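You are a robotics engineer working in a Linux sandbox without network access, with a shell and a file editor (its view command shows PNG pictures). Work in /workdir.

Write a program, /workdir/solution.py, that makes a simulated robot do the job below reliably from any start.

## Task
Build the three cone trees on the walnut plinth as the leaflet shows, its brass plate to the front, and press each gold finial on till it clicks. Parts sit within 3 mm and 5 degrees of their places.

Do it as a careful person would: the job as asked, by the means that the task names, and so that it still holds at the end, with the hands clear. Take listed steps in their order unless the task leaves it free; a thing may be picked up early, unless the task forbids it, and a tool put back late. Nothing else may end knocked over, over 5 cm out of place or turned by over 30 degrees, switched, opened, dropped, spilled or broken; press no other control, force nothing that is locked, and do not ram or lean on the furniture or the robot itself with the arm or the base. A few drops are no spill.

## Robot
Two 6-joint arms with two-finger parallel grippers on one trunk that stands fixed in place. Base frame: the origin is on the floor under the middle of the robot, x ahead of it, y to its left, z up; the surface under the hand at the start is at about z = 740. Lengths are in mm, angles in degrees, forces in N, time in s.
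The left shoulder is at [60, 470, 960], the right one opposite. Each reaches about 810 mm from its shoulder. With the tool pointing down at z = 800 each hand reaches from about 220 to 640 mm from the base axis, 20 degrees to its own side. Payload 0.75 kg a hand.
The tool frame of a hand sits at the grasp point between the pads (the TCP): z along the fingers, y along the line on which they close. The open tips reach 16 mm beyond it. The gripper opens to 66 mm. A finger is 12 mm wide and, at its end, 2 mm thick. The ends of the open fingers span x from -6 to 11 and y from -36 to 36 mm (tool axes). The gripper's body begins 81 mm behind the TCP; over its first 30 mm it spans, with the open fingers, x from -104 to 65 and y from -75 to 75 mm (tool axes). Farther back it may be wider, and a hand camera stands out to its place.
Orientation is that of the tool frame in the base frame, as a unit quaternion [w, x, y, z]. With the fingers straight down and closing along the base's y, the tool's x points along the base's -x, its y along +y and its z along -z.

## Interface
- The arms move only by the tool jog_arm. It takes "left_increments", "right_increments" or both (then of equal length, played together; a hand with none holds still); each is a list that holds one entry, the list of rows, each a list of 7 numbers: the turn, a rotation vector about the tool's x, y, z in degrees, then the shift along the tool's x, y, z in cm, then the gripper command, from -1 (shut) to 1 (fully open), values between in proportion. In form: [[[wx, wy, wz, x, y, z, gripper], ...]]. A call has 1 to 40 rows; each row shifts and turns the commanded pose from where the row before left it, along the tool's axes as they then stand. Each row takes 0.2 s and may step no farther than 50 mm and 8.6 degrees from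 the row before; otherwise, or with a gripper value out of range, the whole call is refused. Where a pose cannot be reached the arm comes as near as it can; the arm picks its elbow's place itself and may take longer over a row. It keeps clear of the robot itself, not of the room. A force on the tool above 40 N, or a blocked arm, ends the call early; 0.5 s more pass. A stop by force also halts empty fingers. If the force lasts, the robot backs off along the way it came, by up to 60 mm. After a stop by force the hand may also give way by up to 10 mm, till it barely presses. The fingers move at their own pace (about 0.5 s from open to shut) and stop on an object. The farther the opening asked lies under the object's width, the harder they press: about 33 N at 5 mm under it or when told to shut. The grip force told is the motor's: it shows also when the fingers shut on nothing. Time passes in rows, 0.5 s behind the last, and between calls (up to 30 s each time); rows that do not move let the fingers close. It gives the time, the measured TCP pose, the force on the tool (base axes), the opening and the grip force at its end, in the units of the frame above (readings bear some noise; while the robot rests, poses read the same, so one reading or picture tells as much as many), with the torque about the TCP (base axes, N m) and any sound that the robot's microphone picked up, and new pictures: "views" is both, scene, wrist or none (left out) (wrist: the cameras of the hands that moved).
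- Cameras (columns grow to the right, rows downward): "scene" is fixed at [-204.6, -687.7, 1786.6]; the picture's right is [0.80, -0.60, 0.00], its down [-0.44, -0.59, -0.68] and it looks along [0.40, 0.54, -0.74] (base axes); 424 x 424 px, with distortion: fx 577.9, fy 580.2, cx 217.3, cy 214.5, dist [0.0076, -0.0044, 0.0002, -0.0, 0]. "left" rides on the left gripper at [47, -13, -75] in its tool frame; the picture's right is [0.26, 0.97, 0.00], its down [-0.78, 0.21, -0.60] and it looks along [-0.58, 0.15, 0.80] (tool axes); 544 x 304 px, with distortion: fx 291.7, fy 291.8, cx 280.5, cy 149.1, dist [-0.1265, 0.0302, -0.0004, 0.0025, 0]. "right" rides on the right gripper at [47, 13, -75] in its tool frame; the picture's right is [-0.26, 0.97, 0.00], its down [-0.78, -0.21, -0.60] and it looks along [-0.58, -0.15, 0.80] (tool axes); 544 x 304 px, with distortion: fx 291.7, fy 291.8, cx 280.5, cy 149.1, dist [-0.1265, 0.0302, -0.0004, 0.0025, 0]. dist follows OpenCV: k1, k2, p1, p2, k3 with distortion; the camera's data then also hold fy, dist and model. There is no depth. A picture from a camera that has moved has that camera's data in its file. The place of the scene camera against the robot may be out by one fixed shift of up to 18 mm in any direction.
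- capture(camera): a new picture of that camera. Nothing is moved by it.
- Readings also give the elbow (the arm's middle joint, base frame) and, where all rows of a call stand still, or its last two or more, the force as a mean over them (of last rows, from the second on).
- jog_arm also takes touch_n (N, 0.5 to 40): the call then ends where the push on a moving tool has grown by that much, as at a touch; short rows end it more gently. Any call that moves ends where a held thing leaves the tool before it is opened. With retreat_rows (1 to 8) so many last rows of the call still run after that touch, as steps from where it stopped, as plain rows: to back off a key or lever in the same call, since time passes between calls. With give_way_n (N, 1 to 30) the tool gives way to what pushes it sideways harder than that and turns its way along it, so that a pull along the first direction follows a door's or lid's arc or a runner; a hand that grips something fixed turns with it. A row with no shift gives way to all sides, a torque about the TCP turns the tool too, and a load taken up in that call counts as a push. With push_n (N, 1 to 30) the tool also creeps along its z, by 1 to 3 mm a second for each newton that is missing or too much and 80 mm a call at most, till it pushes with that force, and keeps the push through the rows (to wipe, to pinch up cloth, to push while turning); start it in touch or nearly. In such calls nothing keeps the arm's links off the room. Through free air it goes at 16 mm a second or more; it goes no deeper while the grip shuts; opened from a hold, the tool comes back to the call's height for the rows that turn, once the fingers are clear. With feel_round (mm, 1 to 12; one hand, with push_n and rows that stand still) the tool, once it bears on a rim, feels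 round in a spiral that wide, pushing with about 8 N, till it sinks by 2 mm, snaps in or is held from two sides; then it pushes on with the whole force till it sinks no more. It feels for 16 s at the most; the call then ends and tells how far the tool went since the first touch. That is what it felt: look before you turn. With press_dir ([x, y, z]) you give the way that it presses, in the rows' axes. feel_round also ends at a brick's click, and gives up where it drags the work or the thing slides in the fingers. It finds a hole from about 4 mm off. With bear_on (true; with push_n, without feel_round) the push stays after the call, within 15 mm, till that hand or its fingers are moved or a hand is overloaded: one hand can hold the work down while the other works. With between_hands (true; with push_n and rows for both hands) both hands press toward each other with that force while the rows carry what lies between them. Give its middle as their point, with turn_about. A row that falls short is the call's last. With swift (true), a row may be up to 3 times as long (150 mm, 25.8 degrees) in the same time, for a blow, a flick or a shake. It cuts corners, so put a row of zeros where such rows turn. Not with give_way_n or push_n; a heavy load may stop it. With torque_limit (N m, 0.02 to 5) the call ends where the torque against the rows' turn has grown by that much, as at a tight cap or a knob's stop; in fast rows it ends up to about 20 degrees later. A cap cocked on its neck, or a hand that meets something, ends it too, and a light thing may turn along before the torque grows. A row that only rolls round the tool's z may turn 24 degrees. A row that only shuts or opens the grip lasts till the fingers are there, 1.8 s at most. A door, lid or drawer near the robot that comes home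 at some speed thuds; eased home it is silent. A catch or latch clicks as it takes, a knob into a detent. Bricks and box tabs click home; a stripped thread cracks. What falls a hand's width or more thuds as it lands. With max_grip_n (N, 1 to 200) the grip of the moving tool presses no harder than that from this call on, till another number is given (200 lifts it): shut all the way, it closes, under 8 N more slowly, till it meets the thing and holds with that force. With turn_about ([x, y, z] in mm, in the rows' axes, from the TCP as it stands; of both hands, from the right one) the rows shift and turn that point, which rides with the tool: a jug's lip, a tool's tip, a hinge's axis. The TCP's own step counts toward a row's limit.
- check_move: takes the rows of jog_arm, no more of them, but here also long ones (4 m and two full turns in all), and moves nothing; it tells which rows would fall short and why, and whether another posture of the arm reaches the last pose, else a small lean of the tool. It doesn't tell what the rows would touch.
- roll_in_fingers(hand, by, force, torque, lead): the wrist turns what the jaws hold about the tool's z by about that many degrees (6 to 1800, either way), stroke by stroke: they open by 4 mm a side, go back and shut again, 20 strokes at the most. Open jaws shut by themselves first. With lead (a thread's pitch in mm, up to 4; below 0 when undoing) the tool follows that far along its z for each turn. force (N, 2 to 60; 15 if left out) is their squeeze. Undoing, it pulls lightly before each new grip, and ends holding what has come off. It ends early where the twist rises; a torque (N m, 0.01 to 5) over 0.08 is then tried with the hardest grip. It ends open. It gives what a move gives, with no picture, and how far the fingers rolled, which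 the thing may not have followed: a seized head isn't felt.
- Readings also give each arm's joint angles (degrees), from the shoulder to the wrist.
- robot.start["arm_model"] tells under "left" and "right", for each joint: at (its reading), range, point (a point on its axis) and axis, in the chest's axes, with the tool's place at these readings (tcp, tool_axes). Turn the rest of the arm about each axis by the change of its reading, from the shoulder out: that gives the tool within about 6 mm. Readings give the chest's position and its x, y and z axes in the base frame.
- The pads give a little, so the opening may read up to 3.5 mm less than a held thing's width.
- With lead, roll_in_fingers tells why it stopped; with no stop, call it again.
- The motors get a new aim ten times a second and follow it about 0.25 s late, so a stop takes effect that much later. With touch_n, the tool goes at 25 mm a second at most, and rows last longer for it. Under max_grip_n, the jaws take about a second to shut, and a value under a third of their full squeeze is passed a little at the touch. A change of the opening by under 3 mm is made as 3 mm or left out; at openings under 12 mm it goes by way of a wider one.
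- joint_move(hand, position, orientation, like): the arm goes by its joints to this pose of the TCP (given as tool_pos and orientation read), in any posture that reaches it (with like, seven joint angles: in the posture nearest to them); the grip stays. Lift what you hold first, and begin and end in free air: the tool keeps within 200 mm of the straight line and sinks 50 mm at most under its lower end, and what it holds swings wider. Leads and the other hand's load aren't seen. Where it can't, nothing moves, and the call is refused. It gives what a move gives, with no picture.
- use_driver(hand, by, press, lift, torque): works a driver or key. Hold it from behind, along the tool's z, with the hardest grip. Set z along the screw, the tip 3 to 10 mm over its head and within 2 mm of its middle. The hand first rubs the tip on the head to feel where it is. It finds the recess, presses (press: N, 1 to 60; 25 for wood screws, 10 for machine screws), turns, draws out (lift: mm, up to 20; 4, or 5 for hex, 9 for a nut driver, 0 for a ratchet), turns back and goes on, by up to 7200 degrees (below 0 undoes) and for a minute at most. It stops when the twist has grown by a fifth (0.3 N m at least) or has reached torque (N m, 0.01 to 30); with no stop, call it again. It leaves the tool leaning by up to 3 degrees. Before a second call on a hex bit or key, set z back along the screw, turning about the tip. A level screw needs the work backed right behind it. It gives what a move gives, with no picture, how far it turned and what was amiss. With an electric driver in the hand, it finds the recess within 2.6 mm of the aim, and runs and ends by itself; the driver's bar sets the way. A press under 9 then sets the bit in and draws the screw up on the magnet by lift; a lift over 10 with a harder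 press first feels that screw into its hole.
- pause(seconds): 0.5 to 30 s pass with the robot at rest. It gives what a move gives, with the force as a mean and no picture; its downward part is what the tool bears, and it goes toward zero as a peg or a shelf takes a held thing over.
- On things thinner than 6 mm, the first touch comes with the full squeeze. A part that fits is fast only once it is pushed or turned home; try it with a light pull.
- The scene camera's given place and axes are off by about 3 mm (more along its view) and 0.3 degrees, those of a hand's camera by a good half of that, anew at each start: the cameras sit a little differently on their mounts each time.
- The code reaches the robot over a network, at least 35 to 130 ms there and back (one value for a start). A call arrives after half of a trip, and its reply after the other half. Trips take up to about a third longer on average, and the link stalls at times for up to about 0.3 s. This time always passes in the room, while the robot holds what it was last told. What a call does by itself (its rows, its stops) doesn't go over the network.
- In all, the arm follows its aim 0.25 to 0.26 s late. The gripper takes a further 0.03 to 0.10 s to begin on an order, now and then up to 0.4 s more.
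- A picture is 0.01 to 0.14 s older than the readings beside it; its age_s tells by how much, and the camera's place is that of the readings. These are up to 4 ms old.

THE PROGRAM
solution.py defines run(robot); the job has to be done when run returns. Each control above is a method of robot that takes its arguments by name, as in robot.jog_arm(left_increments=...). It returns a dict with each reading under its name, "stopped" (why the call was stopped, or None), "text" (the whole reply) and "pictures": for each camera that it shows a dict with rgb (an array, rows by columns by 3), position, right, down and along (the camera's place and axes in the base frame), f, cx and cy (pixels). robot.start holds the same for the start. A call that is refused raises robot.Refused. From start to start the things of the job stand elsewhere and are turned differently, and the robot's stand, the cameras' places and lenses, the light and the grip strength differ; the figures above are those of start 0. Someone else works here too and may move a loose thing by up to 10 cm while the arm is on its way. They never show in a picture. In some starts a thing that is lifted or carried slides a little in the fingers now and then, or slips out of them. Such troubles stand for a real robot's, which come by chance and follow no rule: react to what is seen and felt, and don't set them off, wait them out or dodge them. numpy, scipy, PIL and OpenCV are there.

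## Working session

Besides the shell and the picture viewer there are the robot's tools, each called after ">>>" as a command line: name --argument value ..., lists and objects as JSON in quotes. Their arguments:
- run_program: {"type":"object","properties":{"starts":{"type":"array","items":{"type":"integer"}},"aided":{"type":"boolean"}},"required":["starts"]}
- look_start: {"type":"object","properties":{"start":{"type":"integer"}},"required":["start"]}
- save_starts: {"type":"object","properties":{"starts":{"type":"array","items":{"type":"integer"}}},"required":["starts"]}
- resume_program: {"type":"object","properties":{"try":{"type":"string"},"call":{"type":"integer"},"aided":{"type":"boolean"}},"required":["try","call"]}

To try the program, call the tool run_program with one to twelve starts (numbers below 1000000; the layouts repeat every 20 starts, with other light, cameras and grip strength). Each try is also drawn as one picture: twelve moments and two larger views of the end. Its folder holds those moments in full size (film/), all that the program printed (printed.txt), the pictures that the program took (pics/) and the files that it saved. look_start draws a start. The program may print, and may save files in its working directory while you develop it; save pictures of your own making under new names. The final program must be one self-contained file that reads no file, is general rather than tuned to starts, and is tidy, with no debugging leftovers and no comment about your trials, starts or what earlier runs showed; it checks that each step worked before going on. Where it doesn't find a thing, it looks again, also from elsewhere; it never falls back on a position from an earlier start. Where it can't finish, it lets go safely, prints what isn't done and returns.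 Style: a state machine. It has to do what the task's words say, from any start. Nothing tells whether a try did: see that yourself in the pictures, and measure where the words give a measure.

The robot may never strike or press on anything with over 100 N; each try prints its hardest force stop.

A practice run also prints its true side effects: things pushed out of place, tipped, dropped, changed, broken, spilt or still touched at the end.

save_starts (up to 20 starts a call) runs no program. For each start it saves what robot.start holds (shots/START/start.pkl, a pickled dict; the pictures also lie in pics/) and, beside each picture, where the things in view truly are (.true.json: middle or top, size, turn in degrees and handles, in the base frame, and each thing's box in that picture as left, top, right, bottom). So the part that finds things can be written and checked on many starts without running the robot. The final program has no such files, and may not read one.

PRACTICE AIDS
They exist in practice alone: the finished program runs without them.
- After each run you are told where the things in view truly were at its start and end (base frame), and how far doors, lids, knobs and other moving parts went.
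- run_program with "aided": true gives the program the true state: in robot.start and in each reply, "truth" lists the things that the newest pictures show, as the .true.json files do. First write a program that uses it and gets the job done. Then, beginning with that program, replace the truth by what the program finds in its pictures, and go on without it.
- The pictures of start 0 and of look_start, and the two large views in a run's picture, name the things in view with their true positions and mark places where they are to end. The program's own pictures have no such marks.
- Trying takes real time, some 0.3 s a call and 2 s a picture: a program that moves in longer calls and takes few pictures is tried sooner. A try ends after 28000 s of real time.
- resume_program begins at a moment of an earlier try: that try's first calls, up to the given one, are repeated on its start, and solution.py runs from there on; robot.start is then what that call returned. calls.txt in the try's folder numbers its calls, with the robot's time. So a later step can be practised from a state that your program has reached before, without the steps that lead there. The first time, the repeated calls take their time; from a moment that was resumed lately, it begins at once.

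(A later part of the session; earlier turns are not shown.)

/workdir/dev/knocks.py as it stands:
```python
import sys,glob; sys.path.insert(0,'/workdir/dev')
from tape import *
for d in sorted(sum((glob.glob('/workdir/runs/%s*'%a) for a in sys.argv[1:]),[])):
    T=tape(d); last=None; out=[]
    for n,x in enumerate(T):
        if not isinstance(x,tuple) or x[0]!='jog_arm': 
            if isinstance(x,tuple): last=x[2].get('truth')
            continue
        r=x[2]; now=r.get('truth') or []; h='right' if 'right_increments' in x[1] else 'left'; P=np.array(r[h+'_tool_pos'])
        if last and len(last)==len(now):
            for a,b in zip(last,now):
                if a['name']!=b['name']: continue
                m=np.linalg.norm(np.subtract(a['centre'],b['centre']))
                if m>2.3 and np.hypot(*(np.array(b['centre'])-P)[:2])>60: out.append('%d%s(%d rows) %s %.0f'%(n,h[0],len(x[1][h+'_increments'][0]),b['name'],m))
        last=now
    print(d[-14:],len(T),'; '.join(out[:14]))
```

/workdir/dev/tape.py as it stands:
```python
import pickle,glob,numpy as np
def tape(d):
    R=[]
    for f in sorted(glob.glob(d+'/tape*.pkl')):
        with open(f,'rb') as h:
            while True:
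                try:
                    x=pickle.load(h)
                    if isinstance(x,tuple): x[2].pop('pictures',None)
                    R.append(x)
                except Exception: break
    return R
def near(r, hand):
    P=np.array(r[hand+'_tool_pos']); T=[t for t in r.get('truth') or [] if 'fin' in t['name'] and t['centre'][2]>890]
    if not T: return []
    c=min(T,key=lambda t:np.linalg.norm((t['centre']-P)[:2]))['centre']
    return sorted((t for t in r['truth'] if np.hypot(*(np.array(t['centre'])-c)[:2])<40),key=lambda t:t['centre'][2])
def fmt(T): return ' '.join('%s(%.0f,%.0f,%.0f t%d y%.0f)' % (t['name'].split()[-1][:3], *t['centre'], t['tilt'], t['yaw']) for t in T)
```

>>> run_program --starts '[301,305,307,311,312,313,316,317,318,319,303,334]' --aided true

```text
start 301: the program ran to its end; ended at 1333 s after 958 calls; force stops 0; side effects: none; picture: runs/055_start301/film.png
truly, at the start (base frame, mm): medium rod middle [540.0, -180.0, 832.0], turned -90.0 degrees; wooden spool middle [300.0, 63.0, 763.0], turned 36.0 degrees; medium disc middle [290.0, 135.0, 756.0], turned -90.0 degrees; striped tree cone middle [396.0, -339.0, 796.0], turned 51.0 degrees; daisy collar middle [522.0, 321.0, 756.0], turned -114.0 degrees; long rod middle [540.0, -40.0, 842.0], turned -90.0 degrees; wooden spool middle [497.0, -162.0, 763.0], turned 142.0 degrees; large disc middle [547.0, 199.0, 756.0], turned 17.0 degrees; paisley tree cone middle [525.0, -365.0, 806.0], turned -20.0 degrees; daisy collar middle [351.0, 335.0, 756.0], turned 63.0 degrees; short rod middle [540.0, -110.0, 822.0], turned -90.0 degrees; wooden spool middle [314.0, -187.0, 763.0], turned 26.0 degrees; small disc middle [410.0, 175.0, 756.0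], turned 44.0 degrees; brocade tree cone middle [290.0, -365.0, 786.0], turned 50.0 degrees; daisy collar middle [540.0, 107.0, 756.0], turned -7.0 degrees; gold finial middle [483.0, -478.0, 757.0], turned 51.0 degrees
truly, at the end (base frame, mm): wooden spool middle [405.0, -214.0, 791.0], turned 117.0 degrees; large disc middle [406.0, -110.0, 818.0], turned 93.0 degrees; paisley tree cone middle [406.0, -111.0, 871.0], turned 16.0 degrees; daisy collar middle [404.0, -215.0, 843.0], turned 44.0 degrees; wooden spool middle [406.0, -110.0, 791.0], turned 45.0 degrees; small disc middle [405.0, -215.0, 818.0], turned -21.0 degrees; brocade tree cone middle [404.0, -215.0, 851.0], turned 85.0 degrees; gold finial middle [406.0, -110.0, 948.0], turned 39.0 degrees; gold finial middle [405.0, -215.0, 908.0], turned -16.0 degrees
built [6, 6, 6] calls 958 cpu 79 MB 302

start 305: the program ran to its end; ended at 1270 s after 925 calls; force stops 0; side effects: none; picture: runs/055_start305/film.png
truly, at the start (base frame, mm): medium rod middle [490.0, -30.0, 832.0], turned -90.0 degrees; wooden spool middle [462.0, -107.0, 763.0], turned -128.0 degrees; medium disc middle [240.0, 285.0, 756.0], turned -90.0 degrees; striped tree cone middle [355.0, -215.0, 796.0], turned -90.0 degrees; daisy collar middle [523.0, 427.0, 756.0], turned -9.0 degrees; long rod middle [490.0, 110.0, 842.0], turned -90.0 degrees; wooden spool middle [468.0, 190.0, 763.0], turned -71.0 degrees; large disc middle [480.0, 309.0, 756.0], turned 29.0 degrees; paisley tree cone middle [485.0, -243.0, 806.0], turned -136.0 degrees; daisy collar middle [372.0, 473.0, 756.0], turned -124.0 degrees; short rod middle [490.0, 40.0, 822.0], turned -90.0 degrees; wooden spool middle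 [248.0, -41.0, 763.0], turned 17.0 degrees; small disc middle [371.0, 324.0, 756.0], turned -120.0 degrees; brocade tree cone middle [268.0, -223.0, 786.0], turned -124.0 degrees; daisy collar middle [265.0, 412.0, 756.0], turned -102.0 degrees; gold finial middle [445.0, -330.0, 761.0], turned -90.0 degrees
truly, at the end (base frame, mm): wooden spool middle [356.0, 40.0, 791.0], turned -128.0 degrees; medium disc middle [357.0, 145.0, 818.0], turned 40.0 degrees; striped tree cone middle [357.0, 145.0, 861.0], turned -156.0 degrees; daisy collar middle [357.0, 145.0, 863.0], turned -115.0 degrees; wooden spool middle [356.0, 145.0, 791.0], turned -110.0 degrees; large disc middle [356.0, 40.0, 818.0], turned -60.0 degrees; paisley tree cone middle [356.0, 39.0, 871.0], turned -136.0 degrees; daisy collar middle [356.0, 39.0, 883.0], turned 105.0 degrees; wooden spool middle [356.0, -65.0, 791.0], turned 89.0 degrees; small disc middle [356.0, -65.0, 818.0], turned 142.0 degrees; brocade tree cone middle [356.0, -64.0, 851.0], turned -166.0 degrees; daisy collar middle [356.0, -64.0, 843.0], turned 111.0 degrees; gold finial middle [356.0, 40.0, 948.0], turned -95.0 degrees; gold finial middle [356.0, 145.0, 928.0], turned 157.0 degrees; gold finial middle [356.0, -65.0, 908.0], turned -162.0 degrees
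built [6, 6, 6] calls 925 cpu 75 MB 320

start 307: the program ran to its end; ended at 1453 s after 1054 calls; force stops 0; side effects: none; picture: runs/055_start307/film.png
truly, at the start (base frame, mm): medium rod middle [490.0, 20.0, 832.0], turned -90.0 degrees; wooden spool middle [557.0, 168.0, 760.0], turned -27.0 degrees; medium disc middle [270.0, 322.0, 756.0], turned 79.0 degrees; striped tree cone middle [355.0, -165.0, 796.0], turned -90.0 degrees; daisy collar middle [378.0, 545.0, 755.0], turned -165.0 degrees; long rod middle [490.0, 160.0, 842.0], turned -90.0 degrees; wooden spool middle [554.0, 96.0, 761.0], turned -54.0 degrees; large disc middle [502.0, 327.0, 756.0], turned -106.0 degrees; paisley tree cone middle [475.0, -165.0, 806.0], turned -20.0 degrees; daisy collar middle [494.0, 434.0, 756.0], turned 91.0 degrees; short rod middle [490.0, 90.0, 822.0], turned -90.0 degrees; wooden spool middle [437.0, 59.0, 763.0], turned 1.0 degrees; small disc middle [377.0, 365.0, 756.0], turned -161.0 degrees; brocade tree cone middle [265.0, -161.0, 786.0], turned 126.0 degrees; daisy collar middle [255.0, 460.0, 756.0], turned -90.0 degrees; gold finial middle [432.0, -293.0, 757.0], turned 51.0 degrees
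truly, at the end (base frame, mm): wooden spool middle [352.0, 195.0, 791.0], turned 13.0 degrees; medium disc middle [352.0, 195.0, 818.0], turned 127.0 degrees; striped tree cone middle [353.0, 195.0, 861.0], turned -34.0 degrees; daisy collar middle [353.0, 195.0, 863.0], turned 112.0 degrees; large disc middle [352.0, 89.0, 818.0], turned -179.0 degrees; paisley tree cone middle [352.0, 89.0, 871.0], turned 34.0 degrees; daisy collar middle [352.0, -16.0, 843.0], turned 37.0 degrees; small disc middle [352.0, -16.0, 818.0], turned 105.0 degrees; brocade tree cone middle [352.0, -16.0, 851.0], turned 162.0 degrees; daisy collar middle [352.0, 89.0, 883.0], turned 143.0 degrees; gold finial middle [353.0, 90.0, 948.0], turned 172.0 degrees; gold finial middle [353.0, -16.0, 908.0], turned -24.0 degrees; gold finial middle [352.0, 195.0, 928.0], turned 159.0 degrees
trouble: the brocade cone has slid in the fingers
trouble: the finial was not seen where it had been
built [6, 6, 6] calls 1054 cpu 105 MB 301

start 311: the program ran to its end; ended at 1257 s after 961 calls; force stops 0; side effects: none; picture: runs/055_start311/film.png
truly, at the start (base frame, mm): medium rod middle [490.0, 20.0, 832.0], turned -90.0 degrees; wooden spool middle [451.0, 185.0, 763.0], turned -167.0 degrees; medium disc middle [240.0, 335.0, 756.0], turned -90.0 degrees; striped tree cone middle [355.0, -165.0, 796.0], turned -90.0 degrees; daisy collar middle [455.0, 435.0, 756.0], turned -165.0 degrees; long rod middle [490.0, 160.0, 842.0], turned -90.0 degrees; wooden spool middle [443.0, -14.0, 763.0], turned -94.0 degrees; large disc middle [470.0, 335.0, 756.0], turned -90.0 degrees; paisley tree cone middle [457.0, -152.0, 806.0], turned -63.0 degrees; daisy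 collar middle [471.0, 545.0, 755.0], turned -111.0 degrees; short rod middle [490.0, 90.0, 822.0], turned -90.0 degrees; wooden spool middle [264.0, 27.0, 763.0], turned 0.0 degrees; small disc middle [352.0, 379.0, 756.0], turned -145.0 degrees; brocade tree cone middle [240.0, -165.0, 786.0], turned 50.0 degrees; daisy collar middle [254.0, 494.0, 756.0], turned 99.0 degrees; gold finial middle [444.0, -266.0, 757.0], turned -157.0 degrees
truly, at the end (base frame, mm): wooden spool middle [355.0, 193.0, 791.0], turned 12.0 degrees; medium disc middle [355.0, 193.0, 818.0], turned 42.0 degrees; striped tree cone middle [355.0, 193.0, 861.0], turned -36.0 degrees; daisy collar middle [355.0, 193.0, 863.0], turned 110.0 degrees; large disc middle [355.0, 88.0, 818.0], turned -169.0 degrees; paisley tree cone middle [354.0, 87.0, 871.0], turned -9.0 degrees; daisy collar middle [354.0, 87.0, 883.0], turned 129.0 degrees; wooden spool middle [355.0, -17.0, 791.0], turned -35.0 degrees; small disc middle [354.0, -17.0, 818.0], turned 103.0 degrees; brocade tree cone middle [354.0, -16.0, 851.0], turned 62.0 degrees; daisy collar middle [354.0, -16.0, 843.0], turned -57.0 degrees; gold finial middle [355.0, 193.0, 928.0], turned 122.0 degrees; gold finial middle [355.0, -16.0, 908.0], turned -24.0 degrees; gold finial middle [355.0, 88.0, 948.0], turned 171.0 degrees
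built [6, 6, 6] calls 961 cpu 83 MB 295

start 312: the program ran to its end; ended at 1361 s after 998 calls; force stops 0; side effects: none; picture: runs/055_start312/film.png
truly, at the start (base frame, mm): medium rod middle [490.0, -80.0, 832.0], turned -90.0 degrees; wooden spool middle [230.0, 90.0, 763.0], turned -90.0 degrees; medium disc middle [270.0, 209.0, 756.0], turned 106.0 degrees; striped tree cone middle [355.0, -265.0, 796.0], turned -90.0 degrees; daisy collar middle [472.0, 365.0, 756.0], turned -176.0 degrees; long rod middle [490.0, 60.0, 842.0], turned -90.0 degrees; wooden spool middle [446.0, -37.0, 763.0], turned 155.0 degrees; large disc middle [508.0, 269.0, 756.0], turned -21.0 degrees; paisley tree cone middle [475.0, -265.0, 806.0], turned -20.0 degrees; daisy collar middle [368.0, 428.0, 756.0], turned -28.0 degrees; short rod middle [490.0, -10.0, 822.0], turned -90.0 degrees; wooden spool middle [274.0, -41.0, 763.0], turned 87.0 degrees; small disc middle [378.0, 206.0, 756.0], turned -101.0 degrees; brocade tree cone middle [240.0, -265.0, 786.0], turned 50.0 degrees; daisy collar middle [267.0, 398.0, 756.0], turned -171.0 degrees; gold finial middle [432.0, -371.0, 757.0], turned -52.0 degrees
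truly, at the end (base frame, mm): wooden spool middle [355.0, 94.0, 791.0], turned 174.0 degrees; medium disc middle [355.0, 94.0, 818.0], turned 163.0 degrees; striped tree cone middle [355.0, 95.0, 861.0], turned 26.0 degrees; daisy collar middle [354.0, -9.0, 883.0], turned 50.0 degrees; wooden spool middle [355.0, -11.0, 791.0], turned -127.0 degrees; large disc middle [355.0, -10.0, 818.0], turned -101.0 degrees; paisley tree cone middle [354.0, -9.0, 871.0], turned -13.0 degrees; daisy collar middle [355.0, 95.0, 863.0], turned -118.0 degrees; brocade tree cone middle [355.0, -116.0, 851.0], turned 116.0 degrees; daisy collar middle [355.0, -116.0, 843.0], turned 32.0 degrees; gold finial middle [355.0, 95.0, 928.0], turned 120.0 degrees; gold finial middle [355.0, -116.0, 908.0], turned 24.0 degrees; gold finial middle [355.0, -10.0, 948.0], turned 51.0 degrees
built [6, 6, 6] calls 998 cpu 86 MB 294

start 313: the program ran to its end; ended at 1245 s after 919 calls; force stops 0; side effects: none; picture: runs/055_start313/film.png
truly, at the start (base frame, mm): medium rod middle [490.0, -30.0, 832.0], turned -90.0 degrees; wooden spool middle [329.0, 248.0, 763.0], turned 86.0 degrees; medium disc middle [240.0, 285.0, 756.0], turned -90.0 degrees; striped tree cone middle [363.0, -228.0, 796.0], turned -40.0 degrees; daisy collar middle [518.0, 409.0, 756.0], turned 69.0 degrees; long rod middle [490.0, 110.0, 842.0], turned -90.0 degrees; wooden spool middle [439.0, 109.0, 763.0], turned -22.0 degrees; large disc middle [470.0, 285.0, 756.0], turned -90.0 degrees; paisley tree cone middle [475.0, -215.0, 806.0], turned -20.0 degrees; daisy collar middle [419.0, 442.0, 756.0], turned -15.0 degrees; short rod middle [490.0, 40.0, 822.0], turned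 -90.0 degrees; wooden spool middle [265.0, 74.0, 763.0], turned -100.0 degrees; small disc middle [334.0, 339.0, 756.0], turned -159.0 degrees; brocade tree cone middle [240.0, -215.0, 786.0], turned 50.0 degrees; daisy collar middle [316.0, 486.0, 756.0], turned 129.0 degrees; gold finial middle [432.0, -340.0, 757.0], turned 30.0 degrees
truly, at the end (base frame, mm): medium disc middle [355.0, 146.0, 818.0], turned 37.0 degrees; striped tree cone middle [356.0, 147.0, 861.0], turned 105.0 degrees; daisy collar middle [356.0, -65.0, 843.0], turned -34.0 degrees; wooden spool middle [355.0, 145.0, 791.0], turned 154.0 degrees; large disc middle [356.0, 40.0, 818.0], turned -176.0 degrees; paisley tree cone middle [356.0, 39.0, 871.0], turned -32.0 degrees; daisy collar middle [356.0, 147.0, 863.0], turned -142.0 degrees; wooden spool middle [356.0, -65.0, 791.0], turned -81.0 degrees; small disc middle [356.0, -65.0, 818.0], turned 95.0 degrees; brocade tree cone middle [356.0, -65.0, 851.0], turned 96.0 degrees; daisy collar middle [356.0, 39.0, 883.0], turned -7.0 degrees; gold finial middle [355.0, 146.0, 928.0], turned 157.0 degrees; gold finial middle [356.0, -65.0, 908.0], turned 18.0 degrees; gold finial middle [356.0, 40.0, 948.0], turned 60.0 degrees
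built [6, 6, 6] calls 919 cpu 76 MB 324

start 316: the program ran to its end; ended at 1307 s after 979 calls; force stops 0; side effects: none; picture: runs/055_start316/film.png
truly, at the start (base frame, mm): medium rod middle [490.0, -30.0, 832.0], turned -90.0 degrees; wooden spool middle [251.0, 212.0, 763.0], turned -29.0 degrees; medium disc middle [240.0, 285.0, 756.0], turned -90.0 degrees; striped tree cone middle [367.0, -199.0, 796.0], turned 43.0 degrees; daisy collar middle [493.0, 486.0, 756.0], turned 18.0 degrees; long rod middle [490.0, 110.0, 842.0], turned -90.0 degrees; wooden spool middle [261.0, 102.0, 763.0], turned -19.0 degrees; large disc middle [472.0, 330.0, 756.0], turned 97.0 degrees; paisley tree cone middle [475.0, -215.0, 806.0], turned -20.0 degrees; daisy collar middle [378.0, 373.0, 756.0], turned -47.0 degrees; short rod middle [490.0, 40.0, 822.0], turned -90.0 degrees; wooden spool middle [230.0, 0.0, 763.0], turned -90.0 degrees; small disc middle [340.0, 275.0, 756.0], turned 29.0 degrees; brocade tree cone middle [277.0, -216.0, 786.0], turned 2.0 degrees; daisy collar middle [339.0, 477.0, 756.0], turned 13.0 degrees; gold finial middle [440.0, -347.0, 757.0], turned -104.0 degrees
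truly, at the end (base frame, mm): wooden spool middle [354.0, 146.0, 791.0], turned 1.0 degrees; medium disc middle [355.0, 145.0, 818.0], turned -36.0 degrees; striped tree cone middle [355.0, 144.0, 861.0], turned -22.0 degrees; paisley tree cone middle [354.0, 40.0, 871.0], turned -26.0 degrees; daisy collar middle [355.0, 144.0, 863.0], turned -30.0 degrees; daisy collar middle [354.0, 40.0, 882.0], turned 67.0 degrees; gold finial middle [355.0, 145.0, 928.0], turned 109.0 degrees; gold finial middle [355.0, 41.0, 948.0], turned -161.0 degrees
built [6, 6, 6] calls 979 cpu 85 MB 296

start 317: the program ran to its end; ended at 1231 s after 887 calls; force stops 0; side effects: none; picture: runs/055_start317/film.png
truly, at the start (base frame, mm): medium rod middle [490.0, -80.0, 832.0], turned -90.0 degrees; wooden spool middle [258.0, 80.0, 763.0], turned -2.0 degrees; medium disc middle [266.0, 207.0, 756.0], turned 93.0 degrees; striped tree cone middle [353.0, -285.0, 796.0], turned 127.0 degrees; daisy collar middle [305.0, 310.0, 756.0], turned -127.0 degrees; long rod middle [490.0, 60.0, 842.0], turned -90.0 degrees; wooden spool middle [460.0, 103.0, 763.0], turned -153.0 degrees; large disc middle [472.0, 214.0, 756.0], turned -34.0 degrees; paisley tree cone middle [480.0, -291.0, 806.0], turned -121.0 degrees; daisy collar middle [277.0, 431.0, 756.0], turned -77.0 degrees; short rod middle [490.0, -10.0, 822.0], turned -90.0 degrees; wooden spool middle [251.0, -115.0, 763.0], turned 160.0 degrees; small disc middle [459.0, 445.0, 755.0], turned 124.0 degrees; brocade tree cone middle [240.0, -265.0, 786.0], turned 50.0 degrees; daisy collar middle [366.0, 222.0, 756.0], turned 7.0 degrees; gold finial middle [445.0, -380.0, 761.0], turned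 -90.0 degrees
truly, at the end (base frame, mm): medium disc middle [357.0, 93.0, 818.0], turned 139.0 degrees; striped tree cone middle [357.0, 92.0, 861.0], turned -119.0 degrees; wooden spool middle [356.0, -11.0, 791.0], turned 140.0 degrees; large disc middle [356.0, -11.0, 818.0], turned -112.0 degrees; paisley tree cone middle [356.0, -12.0, 871.0], turned -61.0 degrees; daisy collar middle [356.0, -116.0, 843.0], turned 152.0 degrees; wooden spool middle [356.0, 93.0, 791.0], turned -74.0 degrees; brocade tree cone middle [356.0, -116.0, 851.0], turned 105.0 degrees; daisy collar middle [356.0, -12.0, 883.0], turned -53.0 degrees; gold finial middle [357.0, -117.0, 908.0], turned -9.0 degrees
built [6, 6, 6] calls 887 cpu 77 MB 296

start 318: the program ran to its end; ended at 1550 s after 1119 calls; force stops 0; side effects: none; picture: runs/055_start318/film.png
truly, at the start (base frame, mm): medium rod middle [540.0, -180.0, 832.0], turned -90.0 degrees; medium disc middle [290.0, 135.0, 756.0], turned -90.0 degrees; striped tree cone middle [390.0, -354.0, 796.0], turned 175.0 degrees; daisy collar middle [512.0, 317.0, 756.0], turned 101.0 degrees; long rod middle [540.0, -40.0, 842.0], turned -90.0 degrees; wooden spool middle [306.0, -213.0, 763.0], turned -20.0 degrees; large disc middle [535.0, 174.0, 756.0], turned -83.0 degrees; paisley tree cone middle [538.0, -356.0, 806.0], turned -34.0 degrees; daisy collar middle [422.0, 292.0, 756.0], turned -70.0 degrees; short rod middle [540.0, -110.0, 822.0], turned -90.0 degrees; wooden spool middle [280.0, -150.0, 763.0], turned -90.0 degrees; small disc middle [379.0, 178.0, 756.0], turned 127.0 degrees; brocade tree cone middle [290.0, -365.0, 786.0], turned 50.0 degrees; daisy collar middle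 [328.0, 283.0, 756.0], turned 131.0 degrees; gold finial middle [495.0, -480.0, 761.0], turned -90.0 degrees; gold finial middle [405.0, -480.0, 761.0], turned -90.0 degrees
truly, at the end (base frame, mm): wooden spool middle [402.0, -215.0, 791.0], turned -58.0 degrees; medium disc middle [403.0, -5.0, 818.0], turned -157.0 degrees; striped tree cone middle [403.0, -6.0, 861.0], turned -120.0 degrees; daisy collar middle [402.0, -111.0, 883.0], turned -20.0 degrees; wooden spool middle [403.0, -5.0, 791.0], turned 50.0 degrees; large disc middle [403.0, -110.0, 818.0], turned -6.0 degrees; paisley tree cone middle [402.0, -111.0, 871.0], turned 15.0 degrees; daisy collar middle [403.0, -6.0, 862.0], turned -49.0 degrees; wooden spool middle [403.0, -110.0, 791.0], turned -9.0 degrees; small disc middle [402.0, -215.0, 818.0], turned 55.0 degrees; brocade tree cone middle [402.0, -215.0, 851.0], turned 98.0 degrees; daisy collar middle [402.0, -215.0, 843.0], turned 102.0 degrees; gold finial middle [403.0, -5.0, 928.0], turned 16.0 degrees; gold finial middle [402.0, -215.0, 908.0], turned -17.0 degrees; gold finial middle [403.0, -110.0, 948.0], turned -154.0 degrees
trouble: the finial was not seen where it had been
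built [6, 6, 6] calls 1119 cpu 97 MB 314

start 319: the program ran to its end; ended at 1210 s after 935 calls; force stops 0; side effects: none; picture: runs/055_start319/film.png
truly, at the start (base frame, mm): medium rod middle [540.0, -130.0, 832.0], turned -90.0 degrees; wooden spool middle [537.0, 109.0, 763.0], turned -38.0 degrees; medium disc middle [290.0, 185.0, 756.0], turned -90.0 degrees; striped tree cone middle [405.0, -315.0, 796.0], turned -90.0 degrees; daisy collar middle [545.0, 331.0, 756.0], turned -127.0 degrees; long rod middle [540.0, 10.0, 842.0], turned -90.0 degrees; large disc middle [540.0, 195.0, 756.0], turned -72.0 degrees; paisley tree cone middle [525.0, -315.0, 806.0], turned -20.0 degrees; daisy collar middle [422.0, 355.0, 756.0], turned 135.0 degrees; short rod middle [540.0, -60.0, 822.0], turned -90.0 degrees; wooden spool middle [313.0, -140.0, 763.0], turned -33.0 degrees; small disc middle [393.0, 253.0, 756.0], turned -45.0 degrees; brocade tree cone middle [290.0, -315.0, 786.0], turned 50.0 degrees; daisy collar middle [313.0, 370.0, 756.0], turned 155.0 degrees; gold finial middle [481.0, -417.0, 757.0], turned -177.0 degrees; gold finial middle [405.0, -430.0, 761.0], turned -90.0 degrees
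truly, at the end (base frame, mm): medium disc middle [405.0, 44.0, 818.0], turned -148.0 degrees; striped tree cone middle [405.0, 45.0, 861.0], turned -132.0 degrees; daisy collar middle [405.0, 45.0, 863.0], turned 141.0 degrees; wooden spool middle [405.0, -165.0, 791.0], turned -108.0 degrees; large disc middle [405.0, -60.0, 818.0], turned -114.0 degrees; paisley tree cone middle [406.0, -60.0, 871.0], turned 4.0 degrees; daisy collar middle [406.0, -165.0, 843.0], turned -9.0 degrees; small disc middle [405.0, -166.0, 818.0], turned -146.0 degrees; brocade tree cone middle [406.0, -165.0, 851.0], turned 14.0 degrees; daisy collar middle [406.0, -60.0, 883.0], turned 15.0 degrees; gold finial middle [405.0, 45.0, 928.0], turned 162.0 degrees; gold finial middle [405.0, -165.0, 908.0], turned -97.0 degrees; gold finial middle [405.0, -60.0, 948.0], turned 161.0 degrees
built [6, 6, 6] calls 935 cpu 78 MB 299

start 303: the program ran to its end; ended at 1353 s after 991 calls; force stops 0; side effects: none; picture: runs/055_start303/film.png
truly, at the start (base frame, mm): medium rod middle [590.0, -80.0, 832.0], turned -90.0 degrees; wooden spool middle [598.0, 172.0, 763.0], turned 2.0 degrees; medium disc middle [340.0, 235.0, 756.0], turned -90.0 degrees; striped tree cone middle [455.0, -265.0, 796.0], turned -90.0 degrees; daisy collar middle [555.0, 360.0, 756.0], turned -90.0 degrees; long rod middle [590.0, 60.0, 842.0], turned -90.0 degrees; wooden spool middle [373.0, 168.0, 763.0], turned 89.0 degrees; large disc middle [606.0, 250.0, 756.0], turned 75.0 degrees; paisley tree cone middle [578.0, -285.0, 806.0], turned 120.0 degrees; daisy collar middle [466.0, 390.0, 756.0], turned -45.0 degrees; short rod middle [590.0, -10.0, 822.0], turned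 -90.0 degrees; wooden spool middle [504.0, 193.0, 763.0], turned 157.0 degrees; small disc middle [473.0, 267.0, 756.0], turned -73.0 degrees; brocade tree cone middle [364.0, -281.0, 786.0], turned -2.0 degrees; daisy collar middle [369.0, 333.0, 756.0], turned -2.0 degrees; gold finial middle [545.0, -380.0, 761.0], turned -90.0 degrees
truly, at the end (base frame, mm): wooden spool middle [455.0, 95.0, 791.0], turned -2.0 degrees; medium disc middle [455.0, 95.0, 818.0], turned -168.0 degrees; striped tree cone middle [454.0, 95.0, 861.0], turned 48.0 degrees; paisley tree cone middle [454.0, -9.0, 871.0], turned 173.0 degrees; daisy collar middle [454.0, 95.0, 863.0], turned -148.0 degrees; wooden spool middle [454.0, -114.0, 791.0], turned -106.0 degrees; small disc middle [454.0, -114.0, 818.0], turned -160.0 degrees; brocade tree cone middle [453.0, -113.0, 851.0], turned 52.0 degrees; gold finial middle [455.0, -9.0, 948.0], turned -21.0 degrees; gold finial middle [455.0, 96.0, 928.0], turned 145.0 degrees
trouble: the short rod has slid in the fingers
built [6, 6, 6] calls 991 cpu 73 MB 303

start 334: the program ran to its end; ended at 1338 s after 971 calls; force stops 0; side effects: none; picture: runs/055_start334/film.png
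truly, at the start (base frame, mm): medium rod middle [490.0, -80.0, 832.0], turned -90.0 degrees; wooden spool middle [230.0, 90.0, 763.0], turned -90.0 degrees; medium disc middle [240.0, 235.0, 756.0], turned -90.0 degrees; striped tree cone middle [355.0, -265.0, 796.0], turned -90.0 degrees; daisy collar middle [499.0, 374.0, 756.0], turned 83.0 degrees; long rod middle [490.0, 60.0, 842.0], turned -90.0 degrees; wooden spool middle [440.0, -43.0, 763.0], turned 93.0 degrees; large disc middle [521.0, 257.0, 756.0], turned -129.0 degrees; paisley tree cone middle [463.0, -256.0, 806.0], turned 1.0 degrees; daisy collar middle [362.0, 423.0, 756.0], turned 155.0 degrees; short rod middle [490.0, -10.0, 822.0], turned -90.0 degrees; wooden spool middle [260.0, 161.0, 763.0], turned -28.0 degrees; small disc middle [359.0, 219.0, 756.0], turned 95.0 degrees; brocade tree cone middle [240.0, -265.0, 786.0], turned 50.0 degrees; daisy collar middle [267.0, 401.0, 756.0], turned 120.0 degrees; gold finial middle [445.0, -380.0, 761.0], turned -90.0 degrees
truly, at the end (base frame, mm): wooden spool middle [355.0, 95.0, 791.0], turned 173.0 degrees; medium disc middle [355.0, 95.0, 818.0], turned 29.0 degrees; striped tree cone middle [354.0, 96.0, 861.0], turned -142.0 degrees; daisy collar middle [354.0, -11.0, 883.0], turned 33.0 degrees; wooden spool middle [355.0, -115.0, 791.0], turned 40.0 degrees; large disc middle [355.0, -10.0, 818.0], turned 118.0 degrees; paisley tree cone middle [354.0, -11.0, 871.0], turned 6.0 degrees; daisy collar middle [354.0, 96.0, 863.0], turned 94.0 degrees; wooden spool middle [355.0, -10.0, 791.0], turned -68.0 degrees; small disc middle [355.0, -115.0, 818.0], turned 36.0 degrees; brocade tree cone middle [354.0, -114.0, 851.0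], turned 2.0 degrees; daisy collar middle [354.0, -114.0, 843.0], turned -31.0 degrees; gold finial middle [355.0, -10.0, 948.0], turned -85.0 degrees; gold finial middle [355.0, -115.0, 908.0], turned -132.0 degrees; gold finial middle [355.0, 95.0, 928.0], turned -156.0 degrees
built [6, 6, 6] calls 971 cpu 78 MB 309
```

```bash
cd /workdir; rm -rf tmp/src_055; cp -r src tmp/src_055; python3 dev/knocks.py 055 | cut -c1-250; for r in runs/055*; do echo "$(basename $r): pinches $(grep -c ' pinch ' $r/log.txt) nudges $(grep -c NUDGE $r/log.txt) failedsinks $(grep -c 'sink [0-9]* False' $r/log.txt) heard: $(grep -o "heard: [a-z, ]*" $r/log.txt | cut -c8- | tr '\n' ' ') $(grep REVIEW $r/log.txt | tail -1 | cut -c1-120)"; done; grep -h ' pinch ' runs/055*/log.txt
```

```text
s/055_start301 959 
s/055_start303 992 
s/055_start305 926 
s/055_start307 1055 832r(29 rows) gold finial 76
s/055_start311 962 
s/055_start312 999 
s/055_start313 920 
s/055_start316 980 
s/055_start317 888 305l(2 rows) medium rod 3
s/055_start318 1120 
s/055_start319 936 
s/055_start334 972 
055_start301: pinches 1 nudges 0 failedsinks 3 heard: snap snap snap     REVIEW [-1.4 -0.1] [-1.   0.2] [-0.1 -1.8] [-0.1 -0.3] [-1.1  0.5] [-0.1  0.6]
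055_start303: pinches 1 nudges 0 failedsinks 7 heard: snap snap snap     REVIEW [-0.9  1.3] [0.1 0.1] [-0.   0.1] [ 0.3 -0.4] [-0.6 -1.9] [ 0.3 -0.8]
055_start305: pinches 2 nudges 0 failedsinks 2 heard: snap snap snap     REVIEW [0. 0.] [-0.5 -0.3] [-0.3 -0.9] [-0.5  0.2] [ 0.4 -0.3] [-0.3 -0.1]
055_start307: pinches 1 nudges 0 failedsinks 2 heard: thud snap snap snap     REVIEW [-1.  -0.3] [-0.4 -0. ] [-0.9 -0.3] [-0.3  0.8] [ 0.5 -1.2] [-0.5  0.7]
055_start311: pinches 0 nudges 1 failedsinks 4 heard: snap snap snap     REVIEW [-0.8  0.2] [-0.2  0.2] [-0.7 -1.5] [-0.6 -0.1] [-0.2 -0.3] [-0.8 -0.1]
055_start312: pinches 1 nudges 1 failedsinks 6 heard: snap snap snap     REVIEW [-0.4 -0.5] [-0.2 -0.8] [-1.   1.3] [-0.1 -0. ] [-0.7 -1.3] [-0.3  0.1]
055_start313: pinches 1 nudges 0 failedsinks 1 heard: snap snap snap     REVIEW [0.1 0.3] [-0.5 -0.5] [ 0.5 -0.7] [-0.4 -0.2] [0.4 1. ] [-0.6  0.4]
055_start316: pinches 1 nudges 1 failedsinks 5 heard: snap snap snap     REVIEW [ 0.  -0.1] [-0.2 -0.4] [-0.8 -0.6] [-0.2  0. ] [ 0.2 -1.8] [-0.5 -1.1]
055_start317: pinches 1 nudges 0 failedsinks 1 heard: snap snap snap     REVIEW [-0.4  0.1] [-0.7 -0. ] [-1.  -0.7] [-0.7  0.3] [ 0.3 -1.3] [ 0.1 -0.6]
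055_start318: pinches 3 nudges 1 failedsinks 2 heard: snap snap snap     REVIEW [-0.8 -0. ] [-0.7  0.1] [-1.3 -1.2] [-0.  -0.3] [ 0.8 -1. ] [ 0. -0.]
055_start319: pinches 1 nudges 0 failedsinks 1 heard: snap snap snap     REVIEW [0.4 0. ] [-0.5 -0.2] [ 1.  -0.1] [-0.4  0.4] [ 1.  -1.1] [-0.1 -0.4]
055_start334: pinches 3 nudges 0 failedsinks 5 heard: snap snap snap     REVIEW [-0.6  0.4] [-0.2 -0.1] [-1.  -1.5] [-0.3 -0.1] [-1.1  1.2] [-0.2  0.1]
      pinch [ 5.   0.4 21.5] 19.5 33.6
      pinch [ 3.1 -0.1 22.4] 18.1 29.6
      pinch [ 4.1  0.8 21.1] 19.0 32.9
      pinch [ 3.5 -1.3 20.3] 19.7 33.1
      pinch [ 3.8 -1.7 19.6] 21.2 33.0
      pinch [ 4.6 -0.  21.9] 19.0 29.1
      pinch [ 4.7 -0.7 19.9] 18.9 32.8
      pinch [ 4.5  1.  20.9] 18.2 29.6
      pinch [ 3.3 -0.9 20.8] 19.7 32.4
      pinch [ 3.7 -0.1 23.2] 17.9 33.2
      pinch [ 3.7 -0.  20.9] 20.7 33.0
      pinch [ 3.9  0.5 19.4] 21.3 32.9
      pinch [ 2.8  0.4 23.8] 17.2 28.2
      pinch [ 3.8  0.6 21.2] 18.6 27.1
      pinch [ 4.4 -0.5 20.1] 19.4 27.1
      pinch [ 1.4 -0.4 20.3] 20.3 26.8
```

```bash
cd /workdir && wc -l src/*.py && diff -r src tmp/src_055 && echo same
```

```text
    96 src/10_geometry.py
    93 src/20_arm.py
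    32 src/25_gripper.py
    92 src/30_view.py
    97 src/35_shape.py
   135 src/37_parts.py
   118 src/40_fit.py
    44 src/42_holes.py
   126 src/44_calibrate.py
   250 src/46_find.py
   169 src/50_hand.py
   293 src/55_scene.py
   123 src/60_plan.py
   114 src/65_hold.py
   562 src/70_job.py
  2344 total
same
```

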